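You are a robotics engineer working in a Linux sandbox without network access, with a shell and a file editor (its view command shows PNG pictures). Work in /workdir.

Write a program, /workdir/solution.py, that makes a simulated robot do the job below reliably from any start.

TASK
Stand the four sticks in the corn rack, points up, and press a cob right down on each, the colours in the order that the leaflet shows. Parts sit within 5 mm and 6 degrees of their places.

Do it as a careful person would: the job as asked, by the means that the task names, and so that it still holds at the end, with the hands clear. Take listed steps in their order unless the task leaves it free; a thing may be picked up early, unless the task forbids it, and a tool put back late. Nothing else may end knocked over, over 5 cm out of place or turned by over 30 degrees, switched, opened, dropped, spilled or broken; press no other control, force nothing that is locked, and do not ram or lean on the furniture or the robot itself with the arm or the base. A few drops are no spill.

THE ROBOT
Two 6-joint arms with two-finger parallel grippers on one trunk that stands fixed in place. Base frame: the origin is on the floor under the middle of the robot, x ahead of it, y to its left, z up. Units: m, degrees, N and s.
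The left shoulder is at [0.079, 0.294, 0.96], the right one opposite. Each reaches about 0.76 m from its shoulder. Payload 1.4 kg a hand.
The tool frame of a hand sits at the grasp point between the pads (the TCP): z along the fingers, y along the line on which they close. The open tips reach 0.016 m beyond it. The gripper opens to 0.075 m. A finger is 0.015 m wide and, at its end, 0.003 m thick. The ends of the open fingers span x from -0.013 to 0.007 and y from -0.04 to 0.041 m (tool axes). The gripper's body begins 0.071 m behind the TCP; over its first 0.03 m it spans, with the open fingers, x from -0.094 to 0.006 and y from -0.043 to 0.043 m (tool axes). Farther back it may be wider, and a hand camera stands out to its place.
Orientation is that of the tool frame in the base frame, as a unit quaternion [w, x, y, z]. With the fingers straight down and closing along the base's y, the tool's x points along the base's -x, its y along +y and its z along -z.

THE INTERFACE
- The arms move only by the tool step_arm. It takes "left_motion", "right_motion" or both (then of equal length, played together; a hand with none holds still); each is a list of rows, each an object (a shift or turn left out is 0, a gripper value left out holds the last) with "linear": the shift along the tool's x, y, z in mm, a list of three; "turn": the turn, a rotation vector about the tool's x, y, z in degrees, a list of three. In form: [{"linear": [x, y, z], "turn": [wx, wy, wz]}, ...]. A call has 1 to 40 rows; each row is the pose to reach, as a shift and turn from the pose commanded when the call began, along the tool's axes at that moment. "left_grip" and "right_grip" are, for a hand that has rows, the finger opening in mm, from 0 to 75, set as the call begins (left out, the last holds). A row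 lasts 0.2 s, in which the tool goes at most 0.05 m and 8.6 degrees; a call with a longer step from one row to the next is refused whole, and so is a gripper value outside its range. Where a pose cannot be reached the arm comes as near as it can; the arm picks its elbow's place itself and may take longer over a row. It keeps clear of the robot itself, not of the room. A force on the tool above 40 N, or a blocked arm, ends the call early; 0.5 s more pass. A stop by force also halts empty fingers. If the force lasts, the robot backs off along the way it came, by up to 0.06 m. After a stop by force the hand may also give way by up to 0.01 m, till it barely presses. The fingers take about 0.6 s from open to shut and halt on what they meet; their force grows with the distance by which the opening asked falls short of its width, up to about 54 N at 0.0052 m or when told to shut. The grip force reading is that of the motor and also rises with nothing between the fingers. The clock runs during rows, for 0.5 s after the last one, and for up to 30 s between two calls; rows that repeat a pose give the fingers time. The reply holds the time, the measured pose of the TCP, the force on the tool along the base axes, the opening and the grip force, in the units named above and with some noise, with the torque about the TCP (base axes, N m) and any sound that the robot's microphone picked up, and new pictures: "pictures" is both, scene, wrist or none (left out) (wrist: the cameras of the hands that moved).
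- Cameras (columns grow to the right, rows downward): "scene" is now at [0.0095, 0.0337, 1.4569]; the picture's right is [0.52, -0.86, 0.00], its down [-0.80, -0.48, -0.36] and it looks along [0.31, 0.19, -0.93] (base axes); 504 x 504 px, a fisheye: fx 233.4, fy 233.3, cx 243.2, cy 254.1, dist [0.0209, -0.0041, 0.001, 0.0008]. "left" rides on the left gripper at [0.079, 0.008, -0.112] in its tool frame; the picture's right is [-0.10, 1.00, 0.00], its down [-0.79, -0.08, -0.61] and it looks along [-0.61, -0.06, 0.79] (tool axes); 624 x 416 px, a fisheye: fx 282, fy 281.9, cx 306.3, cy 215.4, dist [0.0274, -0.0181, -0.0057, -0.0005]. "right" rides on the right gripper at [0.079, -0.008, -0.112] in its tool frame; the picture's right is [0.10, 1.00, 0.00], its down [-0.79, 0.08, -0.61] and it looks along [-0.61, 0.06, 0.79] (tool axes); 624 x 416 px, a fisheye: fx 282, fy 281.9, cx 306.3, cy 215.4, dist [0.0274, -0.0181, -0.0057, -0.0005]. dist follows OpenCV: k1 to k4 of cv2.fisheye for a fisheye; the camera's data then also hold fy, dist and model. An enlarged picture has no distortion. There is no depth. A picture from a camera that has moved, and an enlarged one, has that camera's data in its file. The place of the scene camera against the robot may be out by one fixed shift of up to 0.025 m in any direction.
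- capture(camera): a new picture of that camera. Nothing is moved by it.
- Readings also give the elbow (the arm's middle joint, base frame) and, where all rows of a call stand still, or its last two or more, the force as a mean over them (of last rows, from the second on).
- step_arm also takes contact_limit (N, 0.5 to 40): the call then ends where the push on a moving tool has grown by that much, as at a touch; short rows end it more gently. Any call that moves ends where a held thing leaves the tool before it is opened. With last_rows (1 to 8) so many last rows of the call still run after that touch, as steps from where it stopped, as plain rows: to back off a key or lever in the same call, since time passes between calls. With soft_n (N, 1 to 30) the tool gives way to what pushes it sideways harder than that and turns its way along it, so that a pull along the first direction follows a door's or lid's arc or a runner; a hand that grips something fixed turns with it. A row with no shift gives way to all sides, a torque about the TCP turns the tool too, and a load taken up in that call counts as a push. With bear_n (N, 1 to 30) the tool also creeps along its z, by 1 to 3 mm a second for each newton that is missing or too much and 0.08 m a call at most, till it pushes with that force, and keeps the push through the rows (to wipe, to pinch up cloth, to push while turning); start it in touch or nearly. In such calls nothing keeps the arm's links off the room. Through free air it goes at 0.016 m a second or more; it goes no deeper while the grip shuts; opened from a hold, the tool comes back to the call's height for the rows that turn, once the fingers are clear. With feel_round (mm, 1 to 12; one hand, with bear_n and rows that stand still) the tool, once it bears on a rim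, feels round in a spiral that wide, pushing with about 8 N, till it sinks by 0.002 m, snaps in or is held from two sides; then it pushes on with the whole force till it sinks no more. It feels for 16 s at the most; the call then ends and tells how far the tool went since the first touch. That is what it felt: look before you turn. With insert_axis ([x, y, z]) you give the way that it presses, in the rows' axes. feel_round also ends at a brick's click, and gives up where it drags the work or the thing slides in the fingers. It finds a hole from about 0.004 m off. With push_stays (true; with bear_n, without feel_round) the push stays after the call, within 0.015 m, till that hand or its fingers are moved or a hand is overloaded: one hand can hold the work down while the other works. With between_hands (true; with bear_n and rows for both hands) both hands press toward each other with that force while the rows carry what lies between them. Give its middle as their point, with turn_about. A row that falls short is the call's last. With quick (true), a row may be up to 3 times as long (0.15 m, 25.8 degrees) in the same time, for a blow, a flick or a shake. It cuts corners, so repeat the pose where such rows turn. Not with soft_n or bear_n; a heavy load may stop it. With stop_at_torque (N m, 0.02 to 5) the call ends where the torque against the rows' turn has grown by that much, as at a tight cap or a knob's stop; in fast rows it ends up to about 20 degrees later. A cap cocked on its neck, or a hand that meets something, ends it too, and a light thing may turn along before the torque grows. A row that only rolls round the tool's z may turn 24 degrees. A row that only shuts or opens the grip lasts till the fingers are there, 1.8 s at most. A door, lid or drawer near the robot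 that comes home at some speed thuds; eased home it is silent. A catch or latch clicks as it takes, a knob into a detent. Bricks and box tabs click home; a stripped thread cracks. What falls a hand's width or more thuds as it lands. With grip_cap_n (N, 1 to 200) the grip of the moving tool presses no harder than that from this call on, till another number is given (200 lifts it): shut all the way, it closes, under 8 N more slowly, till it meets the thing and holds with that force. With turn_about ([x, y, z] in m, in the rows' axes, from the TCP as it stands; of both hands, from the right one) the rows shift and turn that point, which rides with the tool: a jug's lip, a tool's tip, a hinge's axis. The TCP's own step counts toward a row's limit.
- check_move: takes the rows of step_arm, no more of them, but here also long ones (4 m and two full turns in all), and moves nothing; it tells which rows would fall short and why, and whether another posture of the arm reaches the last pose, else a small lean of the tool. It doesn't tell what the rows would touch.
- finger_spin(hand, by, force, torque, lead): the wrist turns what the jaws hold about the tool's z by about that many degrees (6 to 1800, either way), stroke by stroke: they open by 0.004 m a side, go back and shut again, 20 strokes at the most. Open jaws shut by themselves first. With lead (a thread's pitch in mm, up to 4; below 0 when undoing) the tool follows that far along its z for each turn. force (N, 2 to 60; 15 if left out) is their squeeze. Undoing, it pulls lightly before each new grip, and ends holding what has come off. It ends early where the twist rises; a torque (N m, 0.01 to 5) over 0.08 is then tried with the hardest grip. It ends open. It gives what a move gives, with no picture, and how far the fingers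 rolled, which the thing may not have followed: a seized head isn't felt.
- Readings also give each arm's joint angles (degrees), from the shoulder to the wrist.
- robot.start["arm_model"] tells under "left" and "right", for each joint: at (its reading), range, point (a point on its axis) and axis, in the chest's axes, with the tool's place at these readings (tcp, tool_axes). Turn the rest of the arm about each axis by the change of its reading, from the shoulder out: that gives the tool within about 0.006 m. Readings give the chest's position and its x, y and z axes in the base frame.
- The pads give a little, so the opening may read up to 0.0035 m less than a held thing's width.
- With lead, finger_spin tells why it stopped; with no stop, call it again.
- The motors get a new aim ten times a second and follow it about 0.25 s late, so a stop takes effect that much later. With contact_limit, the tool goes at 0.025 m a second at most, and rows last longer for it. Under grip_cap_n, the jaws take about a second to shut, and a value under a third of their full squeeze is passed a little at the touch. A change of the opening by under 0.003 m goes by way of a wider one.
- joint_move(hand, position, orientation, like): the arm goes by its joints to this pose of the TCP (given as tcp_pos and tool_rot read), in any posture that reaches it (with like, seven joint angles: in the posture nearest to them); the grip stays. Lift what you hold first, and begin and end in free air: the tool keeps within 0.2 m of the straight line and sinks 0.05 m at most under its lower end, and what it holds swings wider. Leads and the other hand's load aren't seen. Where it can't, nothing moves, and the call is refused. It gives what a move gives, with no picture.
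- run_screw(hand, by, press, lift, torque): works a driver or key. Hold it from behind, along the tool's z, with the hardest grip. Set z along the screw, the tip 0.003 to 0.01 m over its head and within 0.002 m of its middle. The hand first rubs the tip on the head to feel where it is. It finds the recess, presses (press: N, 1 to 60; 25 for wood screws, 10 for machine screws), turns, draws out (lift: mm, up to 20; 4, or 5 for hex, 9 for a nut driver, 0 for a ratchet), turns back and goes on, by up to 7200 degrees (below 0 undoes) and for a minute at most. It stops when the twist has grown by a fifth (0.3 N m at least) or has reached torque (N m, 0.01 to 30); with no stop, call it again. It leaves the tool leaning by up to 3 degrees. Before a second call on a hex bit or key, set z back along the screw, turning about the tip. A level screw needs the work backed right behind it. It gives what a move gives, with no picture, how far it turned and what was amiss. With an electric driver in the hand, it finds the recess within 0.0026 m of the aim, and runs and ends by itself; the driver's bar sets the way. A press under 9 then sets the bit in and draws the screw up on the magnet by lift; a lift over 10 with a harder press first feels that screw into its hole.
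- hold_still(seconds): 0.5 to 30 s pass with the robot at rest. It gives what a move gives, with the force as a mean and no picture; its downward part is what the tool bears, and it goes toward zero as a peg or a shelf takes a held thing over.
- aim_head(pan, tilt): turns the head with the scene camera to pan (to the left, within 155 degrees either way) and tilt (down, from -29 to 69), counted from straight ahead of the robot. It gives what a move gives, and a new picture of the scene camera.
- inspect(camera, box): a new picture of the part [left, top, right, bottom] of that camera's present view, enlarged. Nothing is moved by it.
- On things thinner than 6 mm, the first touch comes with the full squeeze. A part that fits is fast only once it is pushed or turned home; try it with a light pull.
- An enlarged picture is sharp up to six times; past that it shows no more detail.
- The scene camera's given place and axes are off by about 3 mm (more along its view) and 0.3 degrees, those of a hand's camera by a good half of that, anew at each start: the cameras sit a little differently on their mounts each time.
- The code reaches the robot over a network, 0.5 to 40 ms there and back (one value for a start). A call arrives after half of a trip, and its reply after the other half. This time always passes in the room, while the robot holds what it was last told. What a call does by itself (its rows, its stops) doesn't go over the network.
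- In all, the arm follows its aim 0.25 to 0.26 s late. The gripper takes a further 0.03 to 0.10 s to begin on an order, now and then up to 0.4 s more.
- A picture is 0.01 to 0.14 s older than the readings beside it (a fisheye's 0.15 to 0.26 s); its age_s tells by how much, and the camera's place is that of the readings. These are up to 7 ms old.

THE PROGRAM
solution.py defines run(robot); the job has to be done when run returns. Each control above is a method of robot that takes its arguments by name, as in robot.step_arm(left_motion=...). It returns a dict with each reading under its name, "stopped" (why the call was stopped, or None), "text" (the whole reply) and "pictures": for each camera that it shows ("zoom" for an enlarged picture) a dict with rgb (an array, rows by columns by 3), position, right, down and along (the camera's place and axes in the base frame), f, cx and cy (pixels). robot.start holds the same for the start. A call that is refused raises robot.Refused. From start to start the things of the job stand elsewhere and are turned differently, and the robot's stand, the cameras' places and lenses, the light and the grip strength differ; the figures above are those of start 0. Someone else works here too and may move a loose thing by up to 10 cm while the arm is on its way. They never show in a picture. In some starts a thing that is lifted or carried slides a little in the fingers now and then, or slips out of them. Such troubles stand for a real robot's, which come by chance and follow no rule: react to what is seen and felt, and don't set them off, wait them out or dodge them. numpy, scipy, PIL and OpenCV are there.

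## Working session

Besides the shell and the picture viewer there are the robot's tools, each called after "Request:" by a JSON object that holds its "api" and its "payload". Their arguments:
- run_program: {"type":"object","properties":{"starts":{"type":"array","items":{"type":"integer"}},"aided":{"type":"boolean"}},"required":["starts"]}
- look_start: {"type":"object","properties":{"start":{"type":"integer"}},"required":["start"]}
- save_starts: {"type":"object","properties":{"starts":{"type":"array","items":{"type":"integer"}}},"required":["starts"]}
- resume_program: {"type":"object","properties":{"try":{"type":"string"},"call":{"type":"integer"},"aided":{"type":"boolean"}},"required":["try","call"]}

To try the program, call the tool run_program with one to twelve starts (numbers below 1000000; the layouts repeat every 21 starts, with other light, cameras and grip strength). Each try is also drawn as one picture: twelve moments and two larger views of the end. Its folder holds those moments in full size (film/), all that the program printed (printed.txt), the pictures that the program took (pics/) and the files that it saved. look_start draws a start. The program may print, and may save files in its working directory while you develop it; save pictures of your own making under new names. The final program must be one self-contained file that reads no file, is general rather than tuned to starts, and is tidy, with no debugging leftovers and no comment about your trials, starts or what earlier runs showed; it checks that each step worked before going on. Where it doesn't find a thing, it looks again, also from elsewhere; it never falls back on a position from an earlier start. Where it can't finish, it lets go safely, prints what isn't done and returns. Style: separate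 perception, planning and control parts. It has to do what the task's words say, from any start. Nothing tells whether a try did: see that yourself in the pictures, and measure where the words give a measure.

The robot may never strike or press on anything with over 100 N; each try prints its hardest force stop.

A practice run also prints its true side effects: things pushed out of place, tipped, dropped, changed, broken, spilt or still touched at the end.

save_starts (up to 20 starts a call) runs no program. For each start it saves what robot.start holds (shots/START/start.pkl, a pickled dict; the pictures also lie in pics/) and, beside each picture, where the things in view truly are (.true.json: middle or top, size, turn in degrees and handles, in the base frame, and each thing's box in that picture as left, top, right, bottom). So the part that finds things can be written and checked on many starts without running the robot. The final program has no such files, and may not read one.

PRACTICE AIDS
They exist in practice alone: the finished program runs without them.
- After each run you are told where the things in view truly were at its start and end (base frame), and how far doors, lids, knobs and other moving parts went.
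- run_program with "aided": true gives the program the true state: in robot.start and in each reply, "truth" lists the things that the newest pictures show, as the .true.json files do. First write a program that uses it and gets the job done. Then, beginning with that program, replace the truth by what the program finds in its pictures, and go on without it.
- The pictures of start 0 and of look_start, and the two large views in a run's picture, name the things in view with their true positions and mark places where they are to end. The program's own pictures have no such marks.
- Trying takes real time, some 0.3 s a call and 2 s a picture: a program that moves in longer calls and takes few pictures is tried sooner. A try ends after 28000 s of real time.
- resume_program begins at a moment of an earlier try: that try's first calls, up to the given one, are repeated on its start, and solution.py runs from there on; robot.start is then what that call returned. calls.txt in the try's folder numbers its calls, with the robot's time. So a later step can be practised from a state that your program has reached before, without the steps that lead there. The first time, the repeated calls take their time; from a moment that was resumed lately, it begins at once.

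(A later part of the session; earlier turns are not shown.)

```bash
cd /workdir/dev; cat parts_v8_upright/58_upright.py; diff parts_v7/80_job.py parts_v8_upright/80_job.py; cat /tmp/sim3.py 2>/dev/null | head -60
```

```text
# ======================================================================================
# Planning: setting the cobs upright
# ======================================================================================

# A stick has play in its square hole, so its cob leans along both of the rack's axes, and the stick's foot slides
# to the far wall. Swung just over to the other side, the cob rests nearly upright above that foot. While any cob
# is touched all of them creep outward again, so the swings are brief and are made with both hands at once.
PLAY = 0.0007               # of a stick in its hole, to each side
FULL_LEAN = 0.0053          # leans are given as the shift of a cob's middle along the rack's axes
HALF_LEAN = 0.003           # with this lean the stick's foot is in the middle of the hole
SWUNG_LEAN = 0.0035
SWING_OPENING = 0.056


@dataclass
class Swing:
    """How a hand sets a leaning cob upright: from one tool pose to another."""
    hand: str
    cob: Part
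    start: np.ndarray
    end: np.ndarray
    score: float


def leaning(rack, cob, lean):
    """A cob that has its place in the rack, as it stands with this lean."""
    rim = cob.at(-COB.seat) + rack[:3, :2] @ (PLAY * np.sign(lean))
    axis = unit(cob.middle + rack[:3, :2] @ lean - rim)
    return replace(cob, pose=pose_of(rim + COB.seat * axis, swing(Z, axis) @ cob.pose[:3, :3]))


def plan_swing(room, rack, cob, lean, hand):
    """The swing by which one hand sets a cob upright, or None."""
    others = [part for part in room.parts if np.linalg.norm((part.middle - cob.middle)[:2]) > cob.shape.radius]
    _, tool, score = plan_hold(replace(room, parts=others), cob, [hand])
    if score < 0.1:
        return None
    grip = inverse(cob.pose) @ tool
    lean = np.where(np.abs(lean) > 0.004, FULL_LEAN * np.sign(lean), lean)
    before = leaning(rack, cob, lean)
    after = leaning(rack, cob, np.where(np.abs(lean) > HALF_LEAN, -SWUNG_LEAN * np.sign(lean), lean))
    end = after.pose @ grip
    return Swing(hand, before, before.pose @ grip, end, score)


def plan_swings(room, rack, cobs, leans, worth):
    """A swing for the cob that leans most, if it is within reach, and one for another cob that leans enough."""
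    sizes = np.linalg.norm(leans, axis=1)
    worst, plans = sizes.argmax(), [[]]
    for hand in HANDS:
        if first := plan_swing(room, rack, cobs[worst], leans[worst], hand):
            shared = replace(room, other_arm=arm_balls(hand, solve_joints(hand, first.start), WIDE_OPEN))
            partners = [worst + int(SIGN[hand]) * step for step in (2, 3)]
            seconds = [plan_swing(shared, rack, cobs[number], leans[number], OTHER[hand])
                       for number in partners if number in HOLE_NUMBERS and sizes[number] > worth]
            plans.append([first, *filter(None, seconds)][:2])
    return max(plans, key=lambda plan: len(plan) + sum(step.score for step in plan))


def side_postures(room, hand, rack):
    """Postures from which a hand's camera sees all cobs, at about half a right angle to their row."""
    azimuth, elevation, distance, ahead = combinations(np.arange(10, 61, 5) * DEG, np.arange(15, 46, 6) * DEG,
                                                       (0.36, 0.42, 0.48), np.array([13, 18]) * DEG)
    facing = np.arctan2(rack[1, 1], rack[0, 1]) - SIGN[hand] * azimuth
    q = solve_joints(hand, viewpoint(hand, apply(rack, 0.12 * Z), distance, facing, elevation, ahead))
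    q = q[np.argsort(np.abs(azimuth - 45 * DEG) + 0.3 * elevation + np.abs(distance - 0.42) - 0.1 * ahead)]
    return unlike(q[(joint_room(q) > 5 * DEG) & (room.clearance(hand, q, WIDE_OPEN) > 0.04)])


7a8,9
> UPRIGHT = 0.0044            # a cob whose middle is seen nearer than this to its place leans little enough
> SWINGS = 14
208c210
<         body.approach(hand, backed(tool, 0.035), ahead, 0.0015)
---
>         body.approach(hand, backed(tool, 0.035), backed(tool, 0.025), 0.0015)
366,367c368,369
<             body.approach(hand, poised(body.pose(hand), load.seat, over, aim.up), -aim.up, 0.7 * entry.tolerance,
<                           load.seat[:3, 3], rounds=4)
---
>             tool = poised(body.pose(hand), load.seat, over, aim.up)
>             body.approach(hand, tool, shifted(tool, -0.01 * aim.up), 0.7 * entry.tolerance, load.seat[:3, 3], rounds=4)
457a460,506
>     # ---- setting the cobs upright
> 
>     def straighten(self):
>         """Swing the cobs that lean too far, till none does."""
>         site = self.site
>         for _ in range(SWINGS):
>             try:
>                 self.leans = site.leans()
>                 if np.linalg.norm(self.leans, axis=1).max() < UPRIGHT:
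>                     break
>                 swings = plan_swings(site.room(), site.rack, site.cobs(), self.leans, 0.85 * UPRIGHT)
>                 if not swings:
>                     break
>                 self.swing_cobs(swings)
>             except SETBACKS as trouble:
>                 print(f"setting the cobs upright: {trouble}")
>                 self.get_clear()
> 
>     def straddle(self, step):
>         """Take the open fingers round a leaning cob without touching it, ready for its swing."""
>         body, hand = self.body, step.hand
>         guess = Guess(step.cob, pose_doubt(0.0002, 0.1 * DEG, 0.0))
>         for look in range(2):
>             fit = Fit([body.look(hand, step.cob.ends, margin=0.15)], [guess], self.site.hidden)
>             if fit.agreement() < 0.6:
>                 raise Trouble(f"the {hand} hand does not see the {step.cob}")
>             start, halfway = fit.frame(hand) @ between(step.start, step.end, [0.0, 0.5])
>             if look == 0:
>                 self.site.glide(hand, start)
>             body.approach(hand, start, halfway, 0.0005, rounds=2 + 2 * look, twist_tolerance=0.3 * DEG)
> 
>     def swing_cobs(self, swings):
>         """Pinch one or two cobs lightly, bearing down a little, swing them and let go at once."""
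>         body, site, aims = self.body, self.site, {}
>         site.park(*set(HANDS) - {step.hand for step in swings})
>         for step in swings:
>             body.grip(step.hand, SWING_OPENING)
>             site.go(step.hand, solve_joints(step.hand, backed(step.start, STAND_OFF)))
>         for step in swings:
>             self.straddle(step)
>             moves = nudge(np.outer([0, 0, 0, 0.55, 1], difference(step.start, step.end)))
>             aims[step.hand] = shifted(body.aim[step.hand] @ moves, np.outer([1, 2, 1, 2, 2], -0.0004 * Z))
>         body.move_hands(aims, 2 * COB.radius - 0.001)
>         body.move_hands({hand: [body.aim[hand]] for hand in aims}, SWING_OPENING)
>         for hand in aims:
>             site.glide(hand, backed(body.pose(hand), STAND_OFF))
> 
462a512,513
>     if not job.left_to_do():
>         job.straighten()
import numpy as np
r=np.random.default_rng(0); c=.69
def grow(m,g): return np.sign(m)*np.minimum(c+(np.abs(m)-c+.15)*g-.15,5.4)
def flip(old,x):
    s=np.sign(old); rest=max(6-abs(old),x)
    if x<(abs(old)-3)/3.34+.1 or rest<r.uniform(.7,1.8): return s*min(6-rest,5.4) if x>.7 else old
    return -s*min(rest,5.4)
def swing(sig,bias,g,over,cap,worth,half,stop=4.5):
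    m=5.4*r.choice([-1,1],(4,2)); n=0; b=r.normal(0,bias,(4,2)); pb=r.normal(0,.35,(4,2))
    while n<cap:
        seen=m+pb+r.normal(0,.25,(4,2)); d=np.linalg.norm(seen,axis=1)
        if d.max()<stop: break
        ks=[d.argmax()]
        k=[j for j in range(4) if abs(j-ks[0])>=2 and d[j]>worth]
        if k: ks.append(min(k,key=lambda j:abs(j-ks[0])))
        old=m.copy(); m=grow(m,g); n+=1
        for k in ks:
            for a in range(2):
                if abs(seen[k,a])>half: m[k,a]=flip(old[k,a],over+r.normal(0,sig)+b[k,a]*np.sign(old[k,a]))
    return n,np.linalg.norm(m,axis=1).max()
for sig,bias,g in ((.8,.5,1.3),(.8,.5,1.38),(.5,.4,1.3),(.5,.4,1.42),(.35,.3,1.42)):
  for over in (1.7,2.1):
    out=[]
    for worth,half in ((3.7,3.0),(4.5,3.0),(4.5,3.5)):
        R=np.array([swing(sig,bias,g,over,20,worth,half) for _ in range(300)]); ok=R[:,1]<5
        out.append('w%.1f h%.1f: ok10 %.2f ok20 %.2f'%(worth,half,(ok&(R[:,0]<=10)).mean(),ok.mean()))
    print(sig,bias,g,over,' | '.join(out))
```

```bash
cd /workdir/dev; cat parts_v8_upright/60_body.py
```

```text
# ======================================================================================
# Control: the arms and cameras
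# ======================================================================================

FRICTION_LAG = np.array([0.25, 0.95, 0.4, 0.45, 0.35, 0.33]) * DEG     # by which a joint trails its aim
STIFFNESS = np.array([80, 80, 80, 10, 10, 10])      # of the joints, in N m for a radian
RUN_UP = (0, 0.3, 0.55, 0.7, 0.8, 0.87, 0.92, 0.96, 0.99, 1)      # slowing down, row by row
LONGEST_LEAD = 0.04         # of the pose commanded over the tool
MOST_ROWS = 40              # in one call
SHOULDER_JERK = 0.003       # by so much the shoulder's stick and slip scatters the place where the tool stops

# Covariance of a camera's pose, beyond what the calibration knows of.
HAND_VIEW_DOUBT = np.diag(np.repeat([0.003, 0.3 * DEG], 3) ** 2)
SCENE_VIEW_DOUBT = np.diag(np.repeat([0.0015, 0.05 * DEG], 3) ** 2)


def straining(hand, q, force, point):
    """By how much the joints' aims must lead them for the arm to push with a point of the tool's frame."""
    return force @ slopes(lambda q: apply(forward(hand, q), point), q) / STIFFNESS


def shoulder_swing(hand, pose, point):
    """How a point of the tool's frame moves, for each radian, when only the shoulder lowers the arm."""
    shoulder = link_frames(hand, solve_joints(hand, pose))[0]
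    return np.cross(shoulder[:3, 1], apply(pose, point) - shoulder[:3, 3])


def joint_path(hand, start, waypoints):
    """Joint angles, a row's step apart, on the way through these waypoints."""
    path = [start]
    for q in waypoints:
        probe = forward(hand, np.linspace(path[-1], q, 9))
        steps = 8 * difference(probe[:-1], probe[1:])
        count = max(np.linalg.norm(steps[:, :3], axis=1).max() / 0.035,
                    np.linalg.norm(steps[:, 3:], axis=1).max() / (7 * DEG), np.abs(q - path[-1]).max() / (6 * DEG))
        path += list(np.linspace(path[-1], q, int(count) + 2)[1:])
    return path[1:]


class Body:
    """The robot, spoken to in true poses and joint angles."""

    def __init__(self, robot):
        self.robot, self.reply = robot, robot.start
        self.calibration = Calibration()
        self.aim = {hand: forward(hand, self.read_joints(hand)) for hand in HANDS}     # the poses commanded
        self.way = {hand: np.zeros(6) for hand in HANDS}        # in which each joint went last
        self.load = dict.fromkeys(HANDS)
        self.snaps = 0          # how many have been heard
        self.lenses = dict(robot.start["pictures"])
        self.gains = {}         # that undo each camera's colour cast
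        self.mounts = {hand: inverse(self.read_pose(hand)) @ camera_pose(self.lenses[hand]) for hand in HANDS}

    def call(self, control, **arguments):
        try:
            reply = getattr(self.robot, control)(**arguments)
        except self.robot.Refused as refusal:
            raise Trouble(f"{control} was refused: {refusal}") from None
        self.snaps += any(line.startswith("heard") and "snap" in line for line in reply["text"].splitlines())
        return reply

    def read_pose(self, hand):
        w, x, y, z = self.reply[f"{hand}_tool_rot"]
        return pose_of(self.reply[f"{hand}_tcp_pos"], Rotation.from_quat([x, y, z, w]).as_matrix())

    def read_joints(self, hand):
        """The joint readings, sharpened by the tool's position, which is read more finely."""
        q = joints_from_reading(hand, self.reply[f"{hand}_joint angles"])
        moves = slopes(lambda q: forward(hand, q)[:3, 3], q)
        miss = self.reply[f"{hand}_tcp_pos"] - forward(hand, q)[:3, 3]
        return q + moves.T @ np.linalg.solve(moves @ moves.T + 0.06 ** 2 * np.eye(3), miss)

    def joints(self, hand):
        q = self.read_joints(hand)
        return q + self.calibration.joint_errors(hand, q)

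    def pose(self, hand):
        return forward(hand, self.joints(hand))

    def opening(self, hand):
        return self.reply[f"{hand}_gripper_width"]

    def balls(self, hand):
        return arm_balls(hand, self.joints(hand), self.opening(hand), self.load[hand])

    def holds(self, hand):
        load = self.load[hand]
        return load is not None and self.opening(hand) > load.part.shape.radius

    def held(self, hand):
        """The part in a hand, with its pose brought up to date."""
        load = self.load[hand]
        load.part.pose = self.pose(hand) @ load.seat
        return load.part

    def carrying(self, hand, q):
        """The lead of the aims that bears a hand's load."""
        load = self.load[hand]
        if load is None:
            return np.zeros(6)
        return straining(hand, q, load.part.shape.weight * Z, apply(load.seat, 0.45 * load.part.shape.length * Z))

    def as_read(self, hand, q):
        return q - self.calibration.joint_errors(hand, q - self.calibration.joint_errors(hand, q))

    def motion(self, hand, aims):
        steps = difference(self.aim[hand], np.array(aims))
        for last, step in zip(steps, steps[1:]):
            if np.linalg.norm(step[3:] - last[3:]) > np.pi:     # the turn goes on past half a circle
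                step[3:] -= 2 * np.pi * unit(step[3:])
        return {f"{hand}_motion": [{"linear": (step[:3] * 1000).tolist(), "turn": (step[3:] / DEG).tolist()}
                                   for step in steps]}

    def rehearse(self, hand, aims):
        """How many of these aims the robot would reach, and why it would go no farther."""
        verdict = self.call("check_move", **self.motion(hand, aims))["text"]
        short = re.search(r"fall short.*?\(row (\d+): ([^;)]*)", verdict)
        return (int(short[1]) - 1, short[2]) if short else (len(aims), None)

    def resync(self, hand):
        self.aim[hand], self.way[hand] = forward(hand, self.read_joints(hand)), np.zeros(6)

    def play(self, hand, aims):
        """Send the tool through these poses; returns why it stopped early, if it did.

        A row that falls short would end its call unannounced, so such rows are left out.
        """
        poses = [self.aim[hand]]
        for aim in aims:
            poses += list(spaced(poses[-1], aim, 0.045, 8 * DEG))
        for first in range(1, len(poses), MOST_ROWS):
            count, hindrance = self.rehearse(hand, poses[first:first + MOST_ROWS])
            if count:
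                self.reply = self.call("step_arm", **self.motion(hand, poses[first:first + count]))
                self.aim[hand] = poses[first + count - 1]
                if self.reply["stopped"]:
                    self.resync(hand)
                    return self.reply["stopped"]
            if hindrance:
                return hindrance
        return None

    def lead(self, hand, q):
        """By how much the joints' aims lead them, for their friction and for the load."""
        return self.way[hand] * FRICTION_LAG + self.carrying(hand, q)

    def leading(self, hand, path):
        """Aims that make the joints pass these true angles."""
        aims, last = [], self.read_joints(hand)
        for q in self.as_read(hand, np.array(path)):
            self.way[hand] = np.where(np.abs(q - last) > 0.02 * DEG, np.sign(q - last), self.way[hand])
            aims.append(forward(hand, q + self.lead(hand, q)))
            last = q
        return aims

    def can_follow(self, hand, waypoints):
        """Whether the robot's own care for its limits and its other arm lets it follow these waypoints."""
        path = np.array(joint_path(hand, self.joints(hand), waypoints))
        sample = path[::-(len(path) // MOST_ROWS + 1)][::-1]
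        return self.rehearse(hand, forward(hand, self.as_read(hand, sample)))[1] is None

    def follow(self, hand, waypoints):
        """Move the joints evenly from one waypoint to the next."""
        leg = np.abs(waypoints[-1] - ([self.joints(hand)] + waypoints)[-2])
        stopped = self.play(hand, self.leading(hand, joint_path(hand, self.joints(hand), waypoints) + waypoints[-1:]))
        if stopped:
            return stopped
        if apart(self.read_pose(hand), self.aim[hand]) > LONGEST_LEAD:
            self.resync(hand)
            return "it fell short"
        if leg[:3].min() > 3 * DEG:
            # The pose commanded is never told, but after a long move it shows in the readings.
            q = self.read_joints(hand)
            self.aim[hand] = between(self.aim[hand], forward(hand, q + self.lead(hand, q)), [0.4])[0]
        return None

    def glide(self, hand, pose, stride=0.02):
        """Move the tool along a straight line."""
        return self.play(hand, self.leading(hand, solve_joints(hand, spaced(self.pose(hand), pose, stride, 5 * DEG))))

    def approach(self, hand, pose, onward, tolerance, point=np.zeros(3), rounds=3, twist_tolerance=0.8 * DEG):
        """Bring a point of the tool's frame exactly to where it is at a pose, ready to go on to another close by.

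        Each round backs the joints off and brings them in from the same side, so their friction stays the same.
        """
        q = self.as_read(hand, solve_joints(hand, pose))
        turns = solve_joints(hand, onward) - solve_joints(hand, pose)
        way = np.where(turns + 0.1 * DEG * self.way[hand] < 0, -1.0, 1.0)
        run_up = inverse(forward(hand, q)) @ forward(hand, q - way * (2 * FRICTION_LAG + 0.2 * DEG))
        centre, swung = pose_of(point), unit(shoulder_swing(hand, pose, point)) @ pose[:3, :3]
        for done in range(rounds):
            miss, twist = np.split(difference(self.pose(hand) @ centre, pose @ centre), 2)
            sag = swung * (swung @ miss)
            excess = np.linalg.norm([miss - sag, sag, twist], axis=1) / [tolerance, SHOULDER_JERK, twist_tolerance]
            if not np.array_equal(way, self.way[hand]) or np.linalg.norm(miss) > 0.02:
                self.way[hand] = way
                aim = forward(hand, q + self.lead(hand, q))
            elif excess.max() > 1:
                gains = np.linalg.norm([miss - sag, sag, twist], axis=1) / [0.0012, 0.005, 1.25 * twist_tolerance]
                gains = np.clip(gains, 0.5, 1.0 if done < 2 else 0.65)
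                step = np.r_[gains[0] * (miss - sag) + gains[1] * sag, gains[2] * twist]
                aim = self.aim[hand] @ centre @ nudge(step) @ inverse(centre)
            else:
                break
            if apart(forward(hand, q), aim) > LONGEST_LEAD:
                break
            start = shifted(aim @ run_up, 0.4 * (pose - onward)[:3, 3])
            if self.play(hand, [*spaced(self.aim[hand], start, 0.02, 5 * DEG), *between(start, aim, RUN_UP)]):
                break

    def feed(self, hand, shift, stride=0.004):
        """Shift the aim, keeping its lead."""
        aims = list(spaced(self.aim[hand], shifted(self.aim[hand], shift), stride, DEG))
        self.play(hand, aims + aims[-1:])

    def dip(self, hand, point, depth):
        """Lower a point of the tool's frame by the shoulder alone, so that no other joint can take it off its way."""
        shoulder = link_frames(hand, self.read_joints(hand))[0]
        angle = -depth / shoulder_swing(hand, self.pose(hand), point)[2]
        swings = pose_of(np.zeros(3), turn(1, np.linspace(0, angle, int(depth / 0.0015) + 2)[1:]))
        self.play(hand, shoulder @ swings @ inverse(shoulder) @ self.aim[hand])

    def lean(self, hand, lead):
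        """The aim that leads the joints, as they stand, by these angles."""
        q = self.read_joints(hand)
        return forward(hand, q + lead)

    def push(self, hand, force, point):
        """Push with a point of the tool's frame for a moment, and ease off again."""
        aim = self.lean(hand, straining(hand, self.read_joints(hand), force, point))
        self.play(hand, list(spaced(self.aim[hand], aim, 0.01, 3 * DEG)) + [aim] * 2)
        self.relax(hand)

    def relax(self, hand):
        self.play(hand, spaced(self.aim[hand], self.lean(hand, 0.0), 0.02, 5 * DEG))
        self.way[hand] = np.zeros(6)

    def set_load(self, hand, load):
        """Note what a hand holds now, and let its aim make up for the change of weight."""
        q = self.read_joints(hand)
        before = self.carrying(hand, q)
        self.load[hand] = load
        change = self.carrying(hand, q) - before
        if change.any():
            self.play(hand, [self.aim[hand] @ inverse(forward(hand, q)) @ forward(hand, q + change)])

    def grip(self, hand, opening):
        if abs(self.opening(hand) - opening) > 0.002:
            self.move_hands({hand: [self.aim[hand]]}, opening)

    def move_hands(self, aims, opening):
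        """Set the opening of one hand or of both, as each begins to go through its poses."""
        order = {}
        for hand in aims:
            order.update({f"{hand}_grip": 1000 * opening, **self.motion(hand, aims[hand])})
        self.reply = self.call("step_arm", **order)
        for hand in aims:
            self.aim[hand] = aims[hand][-1]
            if self.reply["stopped"]:
                self.resync(hand)

    def turn_head(self, pan, tilt):
        self.reply = self.call("aim_head", pan=pan / DEG, tilt=tilt / DEG)
        self.lenses["scene"] = self.reply["pictures"]["scene"]

    def place(self, view):
        view.pose = self.calibration.camera(view)
        view.doubt = self.calibration.doubt_against_rack(view)
        view.doubt += SCENE_VIEW_DOUBT if view.camera == "scene" else HAND_VIEW_DOUBT
        return view

    def look(self, camera, points, margin=0.2):
        """An enlarged view that shows these points with some margin, as far as the camera sees them."""
        lens = self.lenses[camera]
        if camera == "scene":
            joints, read = None, camera_pose(lens)
        else:
            self.reply = self.call("hold_still", seconds=0.5)
            joints, read = self.read_joints(camera), self.read_pose(camera) @ self.mounts[camera]
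        pixels = fisheye_pixels(lens, apply(inverse(self.calibration.camera(Eye(camera, joints, read))), points))
        size = np.array(lens["rgb"].shape[1::-1])
        half = np.clip(np.ptp(pixels, axis=0).max() * (0.5 + margin), size[0] / 12, size[1] / 2 - 1)
        middle = np.clip((pixels.min(0) + pixels.max(0)) / 2, half, size - half - 1)
        box = [int(v) for v in np.r_[middle - half, middle + half]]
        picture = self.call("inspect", camera=camera, box=box)["pictures"]["zoom"]
        if camera not in self.gains:
            self.gains[camera] = colour_gains(View(camera, picture, joints))
        return self.place(View(camera, picture, joints, self.gains[camera]))
```

```bash
cd /workdir; for r in 040 041 042 043 044 045 046 047 048 049 050 051; do echo "$r $(ls runs/${r}_start311 | tr '\n' ' ' | cut -c1-100) $(grep -c RES runs/${r}_start311/log.txt)"; done; grep -E "RES|Error|PRINT" runs/051_start311/log.txt | cut -c1-220 | head -70; cat dev/x17.py dev/x18.py dev/dbg2.py
```

```text
040 calls.txt film.png log.txt printed.txt solution.py  0
041 calls.txt film.png fit001.jpg fit002.jpg fit003.jpg fit004.jpg fit005.jpg fit006.jpg fit007.jpg fit0 0
042 calls.txt film.png fit001.jpg fit002.jpg fit003.jpg fit004.jpg fit005.jpg fit006.jpg fit007.jpg fit0 0
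043 calls.txt film.png log.txt printed.txt solution.py  0
044 calls.txt film.png fit001.jpg fit002.jpg log.txt printed.txt solution.py  2
045 calls.txt film.png fit001.jpg fit002.jpg fit003.jpg fit004.jpg fit005.jpg fit006.jpg fit007.jpg fit0 17
046 calls.txt film.png fit001.jpg fit002.jpg fit003.jpg fit004.jpg fit005.jpg fit006.jpg fit007.jpg fit0 17
047 calls.txt film.png fit001.jpg fit002.jpg fit003.jpg fit004.jpg fit005.jpg fit006.jpg fit007.jpg fit0 19
048 calls.txt film.png fit001.jpg fit002.jpg fit003.jpg fit004.jpg fit005.jpg fit006.jpg fit007.jpg fit0 16
049 calls.txt film.png fit001.jpg fit002.jpg fit003.jpg fit004.jpg fit005.jpg fit006.jpg fit007.jpg fit0 15
050 calls.txt film.png fit001.jpg fit002.jpg fit003.jpg fit004.jpg fit005.jpg fit006.jpg fit007.jpg fit0 40
051 calls.txt film.png fit001.jpg fit002.jpg fit003.jpg fit004.jpg fit005.jpg fit006.jpg fit007.jpg fit0 39
821 1064s   leans -> RES [-5.7 -4.1] [ 4.9  5.6] [ 4.9 -5.3] [-3.3 -0.7] | [-5.0 -5.0] [ 5.0  5.0] [ 5.0 -5.0] [-3.0 -1.0]
847 1108s RES   swing 1 l az -0 step [ 3.5 10.3 -9.8  0.9 -3.4 -3.2] miss [-0.3 -1.1 -0.7 -0.2 -0.3  0.1] F 10 w 43.2 t 1.8
848 1108s RES       held   [-5.0 -5.0] [-3.0 -4.0] [ 5.0 -6.0] [-4.0 -2.0] z [0, 0, 0, 0]
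849 1109s RES        sprang [ 0.4  0.1 -0.  -0.   0.   0. ]
862 1119s   leans -> RES [-5.8 -4.0] [-3.8 -3.4] [ 5.2 -5.4] [-4.2 -0.9] | [-5.0 -5.0] [-3.0 -4.0] [ 5.0 -6.0] [-4.0 -2.0]
896 1168s RES   swing 2 r az 0 step [-0.8 10.4 10.3  0.5  3.3 -3.3] miss [ 0.3 -0.9  0.8  0.1  0.   0.4] F 5 w 42.9 t 2.5
896 1168s RES   swing 0 l az 30 step [ 0.4 -3.8 10.9 -0.   4.1  1.5] miss [-0.1 -1.  -1.3  0.3 -0.5  0.2] F 16 w 43.6 t 2.5
897 1168s RES       held   [ 4.0  1.0] [-4.0 -4.0] [-2.0  4.0] [-5.0 -2.0] z [0, 0, 0, 0]
898 1170s RES        sprang [-1.  -1.5  0.8  0.1 -0.1  0.1] [ 0.5 -0.5  0.3 -0.3  0.6  0. ]
913 1185s   leans -> RES [ 2.7 -3.4] [-5.0 -4.9] [-1.7  4.8] [-5.2 -1.6] | [ 4.0 -4.0] [-5.0 -5.0] [-2.0  4.0] [-5.0 -2.0]
948 1234s RES   swing 1 l az 1 step [ -2.3 -10.3  10.2  -0.9   3.4   3.2] miss [ 0.4  1.1 -1.1  0.   0.1 -0.3] F 10 w 43.2 t 1.9
948 1234s RES   swing 3 r az -30 step [ 0.3 -7.6 -4.4  0.  -1.7  2.9] miss [-0.6  0.2  0.4 -0.  -0.2 -0.2] F 8 w 43.7 t 1.9
949 1234s RES       held   [ 4.0 -5.0] [ 4.0  3.0] [-2.0  5.0] [ 3.0 -2.0] z [0, 0, 0, 0]
950 1236s RES        sprang [-1.1  0.8  0.7 -0.  -0.1 -0.1] [ 0.7  0.  -0.2 -0.1  0.   0. ]
965 1247s   leans -> RES [ 4.2 -4.0] [ 3.7  3.8] [-2.4  6.2] [ 4.0 -1.3] | [ 5.0 -5.0] [ 4.0  3.0] [-2.0  6.0] [ 4.0 -2.0]
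996 1293s RES   swing 2 r az 0 step [  1.8  -0.1 -10.2   0.   -3.3   0. ] miss [-0.7  0.2  1.9 -0.1 -0.2  0. ] F 6 w 42.9 t 1.9
996 1293s RES   swing 0 l az 30 step [ 0.4 11.3  2.   0.   0.7 -4.3] miss [ 0.2 -0.6 -0.3  0.3 -0.1  0.2] F 16 w 43.4 t 1.9
997 1293s RES       held   [-3.0  2.0] [ 5.0  4.0] [-2.0 -1.0] [ 4.0 -3.0] z [0, 0, 0, 0]
998 1295s RES        sprang [-0.1 -0.3 -0.3  0.3 -0.1 -0.3] [-0.5 -0.5  0.5 -0.  -0.1  0.1]
1013 1306s   leans -> RES [-4.2  2.9] [ 4.9  5.0] [-2.8 -1.2] [ 5.2 -2.1] | [-3.0  2.0] [ 5.0  4.0] [-3.0 -1.0] [ 5.0 -3.0]
1050 1360s RES   swing 1 l az -0 step [ 3.5 10.3 -9.8  0.9 -3.4 -3.2] miss [-0.9 -1.   0.8 -0.1 -0.2  0. ] F 9 w 43.1 t 1.7
1050 1360s RES   swing 3 r az -30 step [ 0.3  7.6  4.3 -0.   1.7 -2.9] miss [-0.3 -0.3 -0.2 -0.  -0.1  0.2] F 9 w 43.6 t 1.7
1051 1360s RES       held   [-5.0  3.0] [-4.0 -3.0] [-4.0  1.0] [-2.0 -3.0] z [0, 0, 0, 0]
1052 1361s RES        sprang [ 1.4  1.  -1.  -0.   0.  -0. ] [-0.5 -0.   0.2 -0.1 -0.   0.1]
1067 1372s   leans -> RES [-5.9  3.7] [-3.8 -2.2] [-4.0  5.9] [-0.6 -3.1] | [-5.0  3.0] [-3.0 -3.0] [-4.0  5.0] [-1.0 -4.0]
1106 1430s RES   swing 2 r az 1 step [  2.   -8.8 -10.1  -0.4  -3.3   2.7] miss [-0.8  2.  -0.6  0.2 -0.1 -0.5] F 6 w 42.7 t 2.0
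1106 1430s RES   swing 0 l az 30 step [  0.4 -11.2  -1.8   0.   -0.6   4.2] miss [-0.4  0.7  0.6 -0.2  0.1 -0. ] F 16 w 43.4 t 2.0
1107 1430s RES       held   [ 3.0 -3.0] [-4.0 -3.0] [ 3.0 -4.0] [-1.0 -5.0] z [0, 0, 0, 0]
1108 1431s RES        sprang [ 0.3  0.1  0.  -0.   0.  -0. ] [-0.1  0.2 -0.1  0.1 -0.1  0.3]
1123 1443s   leans -> RES [ 1.2 -2.8] [-4.9 -2.7] [ 3.2 -3.3] [-0.9 -4.3] | [ 2.0 -3.0] [-4.0 -3.0] [ 3.0 -4.0] [-1.0 -5.0]
1160 1494s RES   swing 1 l az 1 step [  0.3 -10.4   0.1  -0.9   0.    3.2] miss [-0.   1.5  0.2 -0.4 -0.1 -0.5] F 9 w 43.6 t 1.8
1160 1494s RES   swing 3 r az -30 step [ 0.3 -4.4  7.6 -0.   2.9  1.7] miss [ 0.2  0.5 -0.7 -0.4 -0.2 -0. ] F 9 w 43.6 t 1.8
1161 1494s RES       held   [ 3.0 -4.0] [ 4.0 -3.0] [ 3.0 -4.0] [ 0.0  4.0] z [0, 0, 0, 0]
1162 1495s RES        sprang [-0.7  1.4  0.5 -0.1 -0.  -0.2] [-0.6  1.3  0.2 -0.  -0.  -0. ]
1177 1506s   leans -> RES [ 2.3 -3.8] [ 3.2 -2.7] [ 4.3 -4.6] [ 0.1  4.5] | [ 3.0 -5.0] [ 4.0 -3.0] [ 4.0 -5.0] [ 0.0  4.0]
1210 1553s RES   swing 2 r az 0 step [-0.8 10.4 10.3  0.5  3.3 -3.3] miss [ 0.4 -1.3  0.8 -0.2  0.   0.4] F 6 w 42.9 t 2.1
1210 1553s RES   swing 0 l az 30 step [ 0.2  3.7  6.3  0.   2.3 -1.4] miss [-0.1 -1.4  0.8  0.1 -0.2  0.5] F 16 w 43.5 t 2.1
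1211 1553s RES       held   [ 4.0  2.0] [ 4.0 -4.0] [-4.0  5.0] [ 1.0  5.0] z [0, 0, 0, 0]
1212 1555s RES        sprang [-0.8 -0.6  0.3  0.  -0.1  0.1] [-0.5  0.3 -0.1 -0.  -0.   0. ]
def _run(robot):
    job, CALLS[0] = pickle.load(open('/workdir/runs/039_start311/state_cob3_810.pkl', 'rb')); job.body.robot = robot; JOB[0] = job
    job.body.reply = {**job.body.reply, **{k: v for k, v in robot.start.items() if k.startswith(('left', 'right', 'time'))}}
    for n in HOLE_NUMBERS: job.site.placed[COB, n] = job.site.wanted(COB, n); job.pressed.add((COB, n))
    job.site.lying = []
    for h in HANDS: job.body.resync(h)
    global SWINGS; SWINGS = 8
    job.straighten(); job.wind_up()
_mh2 = Body.move_hands
def glance(what):
    b = JOB[0].body; b.look('scene', apply(JOB[0].site.rack, RACK_SPACE), margin=0.05); T = b.robot.truth
    log('RES      ', what, fmt(true_leans(JOB[0])), 'z', [round(t['centre'][2] * 1000) - 912 for n in HOLE_NUMBERS for t in T if t['name'].startswith(JOB[0].site.order[n])])
HELD = [False]
def move_hands(self, aims, opening):
    many = len(next(iter(aims.values()))) > 1
    pass
    p = {h: self.pose(h) for h in aims}
    _mh2(self, aims, opening)
    if many: glance('held  '); HELD[0] = True
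    elif HELD[0]: HELD[0] = False; log('RES        sprang', *[difference(p[h], self.pose(h)) * U6 for h in aims])
Body.move_hands = move_hands


def true_leans(job):
    T = job.body.robot.truth; r = next((t for t in T if t['name'] == 'corn rack'), None)
    if r is None: return None
    R = pose_of(np.array(r['centre']), turn(2, r['yaw'] * DEG))
    if R[:3, 0] @ job.site.rack[:3, 0] < 0: R = R @ spun(np.pi)
    C = [next((t['centre'] for t in T if t['name'].startswith(job.site.order[n])), [np.nan] * 3) for n in HOLE_NUMBERS]
    return (np.array(C) - apply(R, RACK_HOLES)) @ R[:3, :2]
def fmt(L): return '' if L is None else ' '.join('[%4.1f %4.1f]' % tuple(l[:2] * 1000) for l in L)
traced(Site, 'leans', lambda s, r: 'RES %s | %s' % (fmt(r), fmt(true_leans(JOB[0]))))
_mh = Body.move_hands; SW = [None]; U6 = np.array([1000] * 3 + [57.3] * 3)
def move_hands(self, aims, opening):
    before = {h: self.pose(h) for h in aims}; t0 = self.reply['time_s']; _mh(self, aims, opening)
    if len(next(iter(aims.values()))) > 1:
        for s in SW[0]:
            step = difference(s.start, s.end); miss = difference(before[s.hand], self.pose(s.hand)) - step
            n = np.linalg.norm(apply(JOB[0].site.rack, RACK_HOLES) - s.cob.middle, axis=1).argmin()
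            log('RES   swing', n, s.hand[0], 'az %.0f' % (np.arctan2(*(s.start[:3, 2] @ JOB[0].site.rack[:3, :2])) / DEG), 'step', step * U6, 'miss', miss * U6, 'F %.0f w %.1f t %.1f' % (self.reply[s.hand + '_grasp_force'], self.opening(s.hand) * 1000, self.reply['time_s'] - t0))
Body.move_hands = move_hands
_sc = Job.swing_cobs
def swing_cobs(self, swings): SW[0] = swings; _sc(self, swings)
Job.swing_cobs = swing_cobs
_st = Job.straighten
def straighten(self):
    log('straighten real %.0fs' % (time.time() - T0))
    robot = self.body.robot; self.body.robot = None; sights = self.site.calibration.sights; self.site.calibration.sights = []
    pickle.dump((self, CALLS[0]), open('state_up_%d.pkl' % CALLS[0], 'wb')); self.body.robot = robot; self.site.calibration.sights = sights
    _st(self)
Job.straighten = straighten
```

```bash
cd /workdir/dev; cat dbg.py; diff parts_v7/70_scout.py parts_v8_upright/70_scout.py; grep -n "def plan_hold" -A22 parts_v8_upright/55_grips.py; head -3 x1[0-6].py | cut -c1-160
```

```text
# ---------------------------------------------------------------- development only
import pickle, time, traceback
from PIL import Image
np.set_printoptions(precision=1,suppress=True,linewidth=220)
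LOG=open('log.txt','w'); NFIT=[0]; CALLS=[0]; T0=time.time(); JOB=[None]
def log(*a): print('%d %.0fs'%(CALLS[0],JOB[0].body.reply['time_s'] if JOB[0] else 0),*a,file=LOG,flush=True)
_print=print
def print(*a,**k):
    if 'file' not in k: log('PRINT',*a)
    _print(*a,**k)
class Spy:
    def __init__(s,r): s.r=r; s.start=r.start; s.Refused=r.Refused; s.truth=[]
    def __getattr__(s,n):
        def f(**k):
            o=getattr(s.r,n)(**k); CALLS[0]+=1
            if n=='inspect': s.truth=o.get('truth',[])
            if n=='check_move' and ('short' in o['text'] or CALLS[0]<4): log('  CHECK:',re.sub(r'(, \d+)+','..',o['text'])[:200])
            if o.get('stopped'): log('  STOPPED:',o['stopped'])
            if 'sound' in o['text'].lower() or 'heard' in o['text'].lower(): log('  SOUND:',[l for l in o['text'].split('\n') if 'sound' in l.lower() or 'heard' in l.lower()])
            return o
        return f
def draw_pts(im,px,col,r=1):
    for p in px:
        if np.all(np.abs(p)<3000): cv2.circle(im,tuple(int(round(a*8)) for a in p),int(r*8),col,1,cv2.LINE_AA,3)
def show_fit(fit,view):
    im=view.raw.astype(np.uint8).copy(); label=view.camera
    for G in fit.guesses:
        c0=inverse(G.part.pose)@view.pose; draw_pts(im,view.project(outline(view,G.part,c0,60)[0],c0),(0,128,255),0.7)
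        c=fit.camera(view,G); draw_pts(im,view.project(outline(view,G.part,c,120)[0],c),(255,0,255),0.7)
        S=fit.silhouettes[view,G]
        if S.marks is not None: draw_pts(im,S.marks.pixels,(0,255,0),0.5)
        label+=' %.2f'%S.agreement(c)
    if view in fit.anchors: draw_pts(im,fit.anchors[view].pixels[:1],(255,255,0),3)
    cv2.putText(im,label,(5,25),0,0.8,(0,255,255),2); return cv2.resize(im,(520,520*im.shape[0]//im.shape[1]))[:520]
_Fit=Fit.__init__
def _fit(self,views,guesses,hidden,anchors=None):
    _Fit(self,views,guesses,hidden,anchors)
    if all(v.camera=='scene' for v in views) and (abs(guesses[0].part.axis[2])<0.5 or self.agreement()>0.85): return
    NFIT[0]+=1; ims=[show_fit(self,v) for v in views]; h=min(i.shape[0] for i in ims)
    Image.fromarray(np.concatenate([i[:h] for i in ims],1)).save('fit%03d.jpg'%NFIT[0],quality=85)
    mv=lambda o:self.roots[o]@self.state[self.slots[o]]*([1000]*3+[57]*3)
    log('    fit%03d'%NFIT[0],''.join(v.camera[0]+'*'*(v in self.anchors) for v in views),'m%.2f'%self.merit(),*['%s %s %s'%(G.part,' '.join('%.2f/%d'%(self.silhouettes[v,G].agreement(self.camera(v,G)),self.silhouettes[v,G].exposure) for v in views),mv(G)[:5]) for G in guesses],
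        'views',*[mv(v)[:3] for v in views if len(views)>1])
    if KEEP: pickle.dump((views,guesses,anchors,{h:(JOB[0].body.joints(h),JOB[0].body.opening(h)) for h in HANDS},JOB[0].site.room()),open('fit%03d.pkl'%NFIT[0],'wb'))
Fit.__init__=_fit
def short(a):
    if isinstance(a,(str,int,Part)): return str(a)
    return '.'
def traced(cls,name,after=None):
    f=getattr(cls,name)
    def g(self,*a,**k):
        if not after: log(name,*map(short,a))
        r=f(self,*a,**k)
        if after: log('  '+name,*map(short,a),'->',after(self,r,*a))
        return r
    setattr(cls,name,g)
def near_truth(job,part):
    T=[t for t in job.body.robot.truth if part.shape.name in t['name'] and 'corn' in t['name']]
    if not T: return ''
    t=min(T,key=lambda t:np.linalg.norm(t['centre']-part.middle)); return 'truth %s tilt %s'%(t['centre'],t['tilt'])
for n in ('pick_up','pass_over','set_in','recover','lay_down','press_again','take_hold','draw_rack'): traced(Job,n)
_pp=plan_pick
def plan_pick(room,part,*a):
    r=_pp(room,part,*a); log('  plan_pick',r and (r.hand,r.grip[:3,3]*1000,'lean %.0f'%(np.arcsin(-r.grip[2,2])/DEG),'open %.0f'%(r.opening*1000))); return r
traced(Job,'reach',lambda s,r,h,t:'%s F %s'%((t[:3,3]-s.body.pose(h)[:3,3])*1000,np.array(s.body.reply[h+'_force'])))
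traced(Site,'look_again',lambda s,r,p,h:'%.1f at %s rise %.0f'%(r*1000,p.middle*1000,np.arcsin(p.axis[2])/DEG))
_tow=plan_tow
def plan_tow(*a):
    r=_tow(*a); log('  plan_tow',r and (r[0],r[1]*1000),stretches(a[1])*1000); return r
for n in ('look_closer','find_rack','search_table'): traced(Site,n)
traced(Job,'press',lambda s,r,h:r)
traced(Site,'take_stock',lambda s,r,u:'rack %s %.1f '%(s.rack[:2,3]*1000,s.calibration.values[45]/DEG)+' '.join('%s%d %s'%(k[0].name,k[1],v*1000) for k,v in r.items()))
_learn=Calibration.learn
def learn(self,sight):
    r=_learn(self,sight); LEARNT.append('%s%s%.0f'%(sight.view.camera[0],'+' if r else '-',self.cost)); return r
Calibration.learn=learn; LEARNT=[]
traced(Job,'close_on',lambda s,r,h,p:'%.4f'%s.body.opening(h))
def _aim(s,r,h,*a):
    p=s.body.held(h); w=shoulder_swing(h,s.body.pose(h),s.body.load[h].seat[:3,3]); o=p.at(0)-r.mouth; o[:2]-=(o[2]+0.0005)*w[:2]/w[2]
    return 'offset %s tilt %.1f doubt %.2f grip %s %s'%(o*1000,angle_between(p.axis,r.up)/DEG,r.doubt*1000,inverse(s.body.load[h].seat)[:3,3]*1000,near_truth(s,p))
traced(Job,'take_aim',_aim); traced(Job,'enter',lambda s,r,*a:r)
def _dip(s,r,h,*a): return (s.held(h).at(0)-AIM[0].mouth)*1000
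AIM=[None]; _enter=Job.enter
def enter(self,hand,aim): AIM[0]=aim; r=_enter(self,hand,aim); AIM[0]=None; return r
Job.enter=enter; traced(Body,'dip',_dip)
_play=Body.play; INAP=[0,0]
def play(self,hand,aims,**k):
    r=_play(self,hand,aims,**k)
    if np.ndim(INAP[0]): MISS.append((apply(INAP[0],INAP[1])-apply(self.pose(hand),INAP[1]))*1000)
    return r
Body.play=play; _approach=Body.approach; MISS=[]
def approach(self,hand,pose,*a,**k):
    INAP[0]=pose; INAP[1]=a[2] if len(a)>2 else np.zeros(3); MISS.clear(); r=_approach(self,hand,pose,*a,**k); INAP[0]=0; log('  approach',hand,*MISS); return r
Body.approach=approach
_feed=Body.feed
def feed(self,hand,shift,**k):
    g=self.pose(hand)[:3,3]+shift; _feed(self,hand,shift,**k)
    if self.load[hand]: log('  feed',hand,shift*1000,'short',(g-self.pose(hand)[:3,3])*1000,'F',np.array(self.reply[hand+'_force']),_dip(self,0,hand) if AIM[0] else '')
Body.feed=feed
_follow=Body.follow
def follow(self,hand,way,*a,**k):
    r=_follow(self,hand,way,*a,**k); q=self.read_joints(hand)
    if VERBOSE: log('   follow',hand,len(way),'miss',(forward(hand,way[-1])[:3,3]-self.pose(hand)[:3,3])*1000,'aim-est',(self.aim[hand][:3,3]-forward(hand,q+self.lead(hand,q))[:3,3])*1000,'q',q/DEG)
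    return r
Body.follow=follow; VERBOSE=False
traced(Body,'push',lambda s,r,h,*a:s.pose(h)[:3,3]*1000)
traced(Site,'survey',lambda s,r,h:'rack %s yaw %.1f order %s sides %s sights %s\n   %s'%(s.rack[:3,3]*1000,s.calibration.values[45]/DEG,s.order,(round(float(s.sides[0]),3),*s.body.gains.values()),' '.join(LEARNT),[(str(p),(p.middle*1000).astype(int).tolist(),int(np.arctan2(p.axis[1],p.axis[0])/DEG),round(float(p.merit),2)) for p in s.lying]))
traced(Site,'find',lambda s,r,c:[(p.middle*1000).astype(int).tolist() for p in r])
_supply=Job.supply
def supply(self,shape,number):
    log('supply',shape.name,number,'real %.0fs'%(time.time()-T0))
    robot=self.body.robot; self.body.robot=None; sights=self.site.calibration.sights; self.site.calibration.sights=[]
    pickle.dump((self,CALLS[0]),open('state_%s%d_%d.pkl'%(shape.name,number,CALLS[0]),'wb')); self.body.robot=robot; self.site.calibration.sights=sights
    _supply(self,shape,number)
Job.supply=supply
import copyreg, sys, types
_m=sys.modules['sol']=types.ModuleType('sol')
def _shape(n): return STICK if n=='stick' else COB
copyreg.pickle(Shape,lambda s:(_shape,(s.name,)))
for _c in [c for c in globals().values() if isinstance(c,type) and c.__module__==__name__]+[_shape]: _c.__module__='sol'; setattr(_m,_c.__name__,_c)
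KEEP=False; RESUME=None
_init=Job.__init__
def init(self,robot):
    if RESUME:
        job,CALLS[0]=pickle.load(open(RESUME,'rb')); self.__dict__.update(job.__dict__); self.body.robot=robot; self.site.calibration.settle(); self.body.reply={**self.body.reply,**{k:v for k,v in robot.start.items() if k.startswith(('left','right','time'))}}
        Site.survey=lambda s:None
        for o,k,v in ((self,'pressed',set()),(self,'attempts',Counter()),(self,'origin',None),(self,'tow',None),(self,'rack_home',None),(self,'setbacks',defaultdict(Counter)),(self.site,'missed',[]),(self.body,'snaps',0)):
            if not hasattr(o,k): setattr(o,k,v)
    else: _init(self,robot)
    JOB[0]=self
Job.__init__=init
_run=run
def run(robot):
    try: _run(Spy(robot))
    except Exception: log(traceback.format_exc()); raise
    log('end, real %.0fs'%(time.time()-T0))
44a45,47
>     def cobs(self):
>         return [self.placed[COB, number] for number in HOLE_NUMBERS]
> 
191c194
<     def fit_standing(self, part, looks):
---
>     def fit_standing(self, part, looks, doubt=None):
193,194c196,197
<         fit = Fit([view for view, _ in looks], [Guess(part, standing_doubt(part.shape))], self.hidden,
<                   {view: marks for view, marks in looks if marks})
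---
>         guess = Guess(part, standing_doubt(part.shape) if doubt is None else doubt)
>         fit = Fit([view for view, _ in looks], [guess], self.hidden, {view: marks for view, marks in looks if marks})
237a241,252
> 
>     def leans(self):
>         """How far the middle of each cob is off its place, along the rack's axes, as seen from three sides."""
>         hands = [hand for hand in HANDS if self.go_to_any(hand, side_postures(self.room(hand), hand, self.rack))]
>         looks = [self.look_at_rack(camera) for camera in hands + ["scene"]]
>         shifts = []
>         for cob in self.cobs():
>             fit = self.fit_standing(cob, looks, pose_doubt(0.0003, 2 * DEG, STICK.seat / 2 - COB.seat))
>             if fit is None:
>                 raise Trouble(f"the {cob} is not seen in the rack")
>             shifts.append(replace(cob, pose=fit.pose()).middle - cob.middle)
>         return shifts @ self.rack[:3, :2]
71:def plan_hold(room, part, hands=HANDS):
72-    """The hand and the tool pose that best hold a part where it stands, with a score."""
73-    grips, options = standard_grips(part.shape), []
74-    for hand in hands:
75-        tools, scores = best_placing(room, hand, grips, part.shape, part.pose)
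76-        best = np.argmax(scores - 2 * np.abs(grips[:, 2, 3] - 0.07))
77-        options.append((hand, tools[best], scores[best]))
78-    return max(options, key=lambda option: option[2])
79-
80-
81-def hand_gaps(shape, giving, taking):
82-    """Least gap between two hands at these poses while one of them lets go and the other takes hold."""
83-    shut, opened = hand_balls(2 * shape.radius), hand_balls(HANDLING[shape].opening)
84-    return np.minimum(gaps_between(carried(giving, shut), carried(taking, opened)).min(-1),
85-                      gaps_between(carried(giving, opened), carried(taking, shut)).min(-1))
86-
87-
88-class Route:
89-    """Rates the ways from a grip on a part to its goal: directly, or by one or two hand-overs."""
90-
91-    def __init__(self, room, shape, goal, setbacks):
92-        self.room, self.shape, self.goal = room, shape, goal
93-        self.setbacks = setbacks        # how often each hand has failed at this goal
==> x10.py <==


# ---------------------------------------------------------------- experiment: watch the cobs

==> x11.py <==
def peek(job, what):
    job.body.look('scene', apply(job.site.rack, RACK_SPACE), margin=0.05); log('   ', what, true_offsets(job))
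def pinch(body, hand, opening, cap):

==> x12.py <==
def peek(job, what):
    job.body.look('scene', apply(job.site.rack, RACK_SPACE), margin=0.05); log('   ', what, true_offsets(job))
def lean_doubt():

==> x13.py <==
REF = {}
def track(job, number, what):
    part = job.site.placed[COB, number]

==> x14.py <==
def _run(robot):
    job = load_job(robot, '/workdir/runs/039_start311/state_cob3_810.pkl'); site = job.site
    L = true_leans(job); log('RES begin', fmt(L))

==> x15.py <==
def _run(robot):
    job = load_job(robot, '/workdir/runs/039_start311/state_cob3_810.pkl'); site = job.site
    L = true_leans(job); log('RES begin', fmt(L))

==> x16.py <==
def _run(robot):
    job = load_job(robot, '/workdir/runs/039_start311/state_cob3_810.pkl'); site = job.site
    L = true_leans(job); log('RES begin', fmt(L))
```

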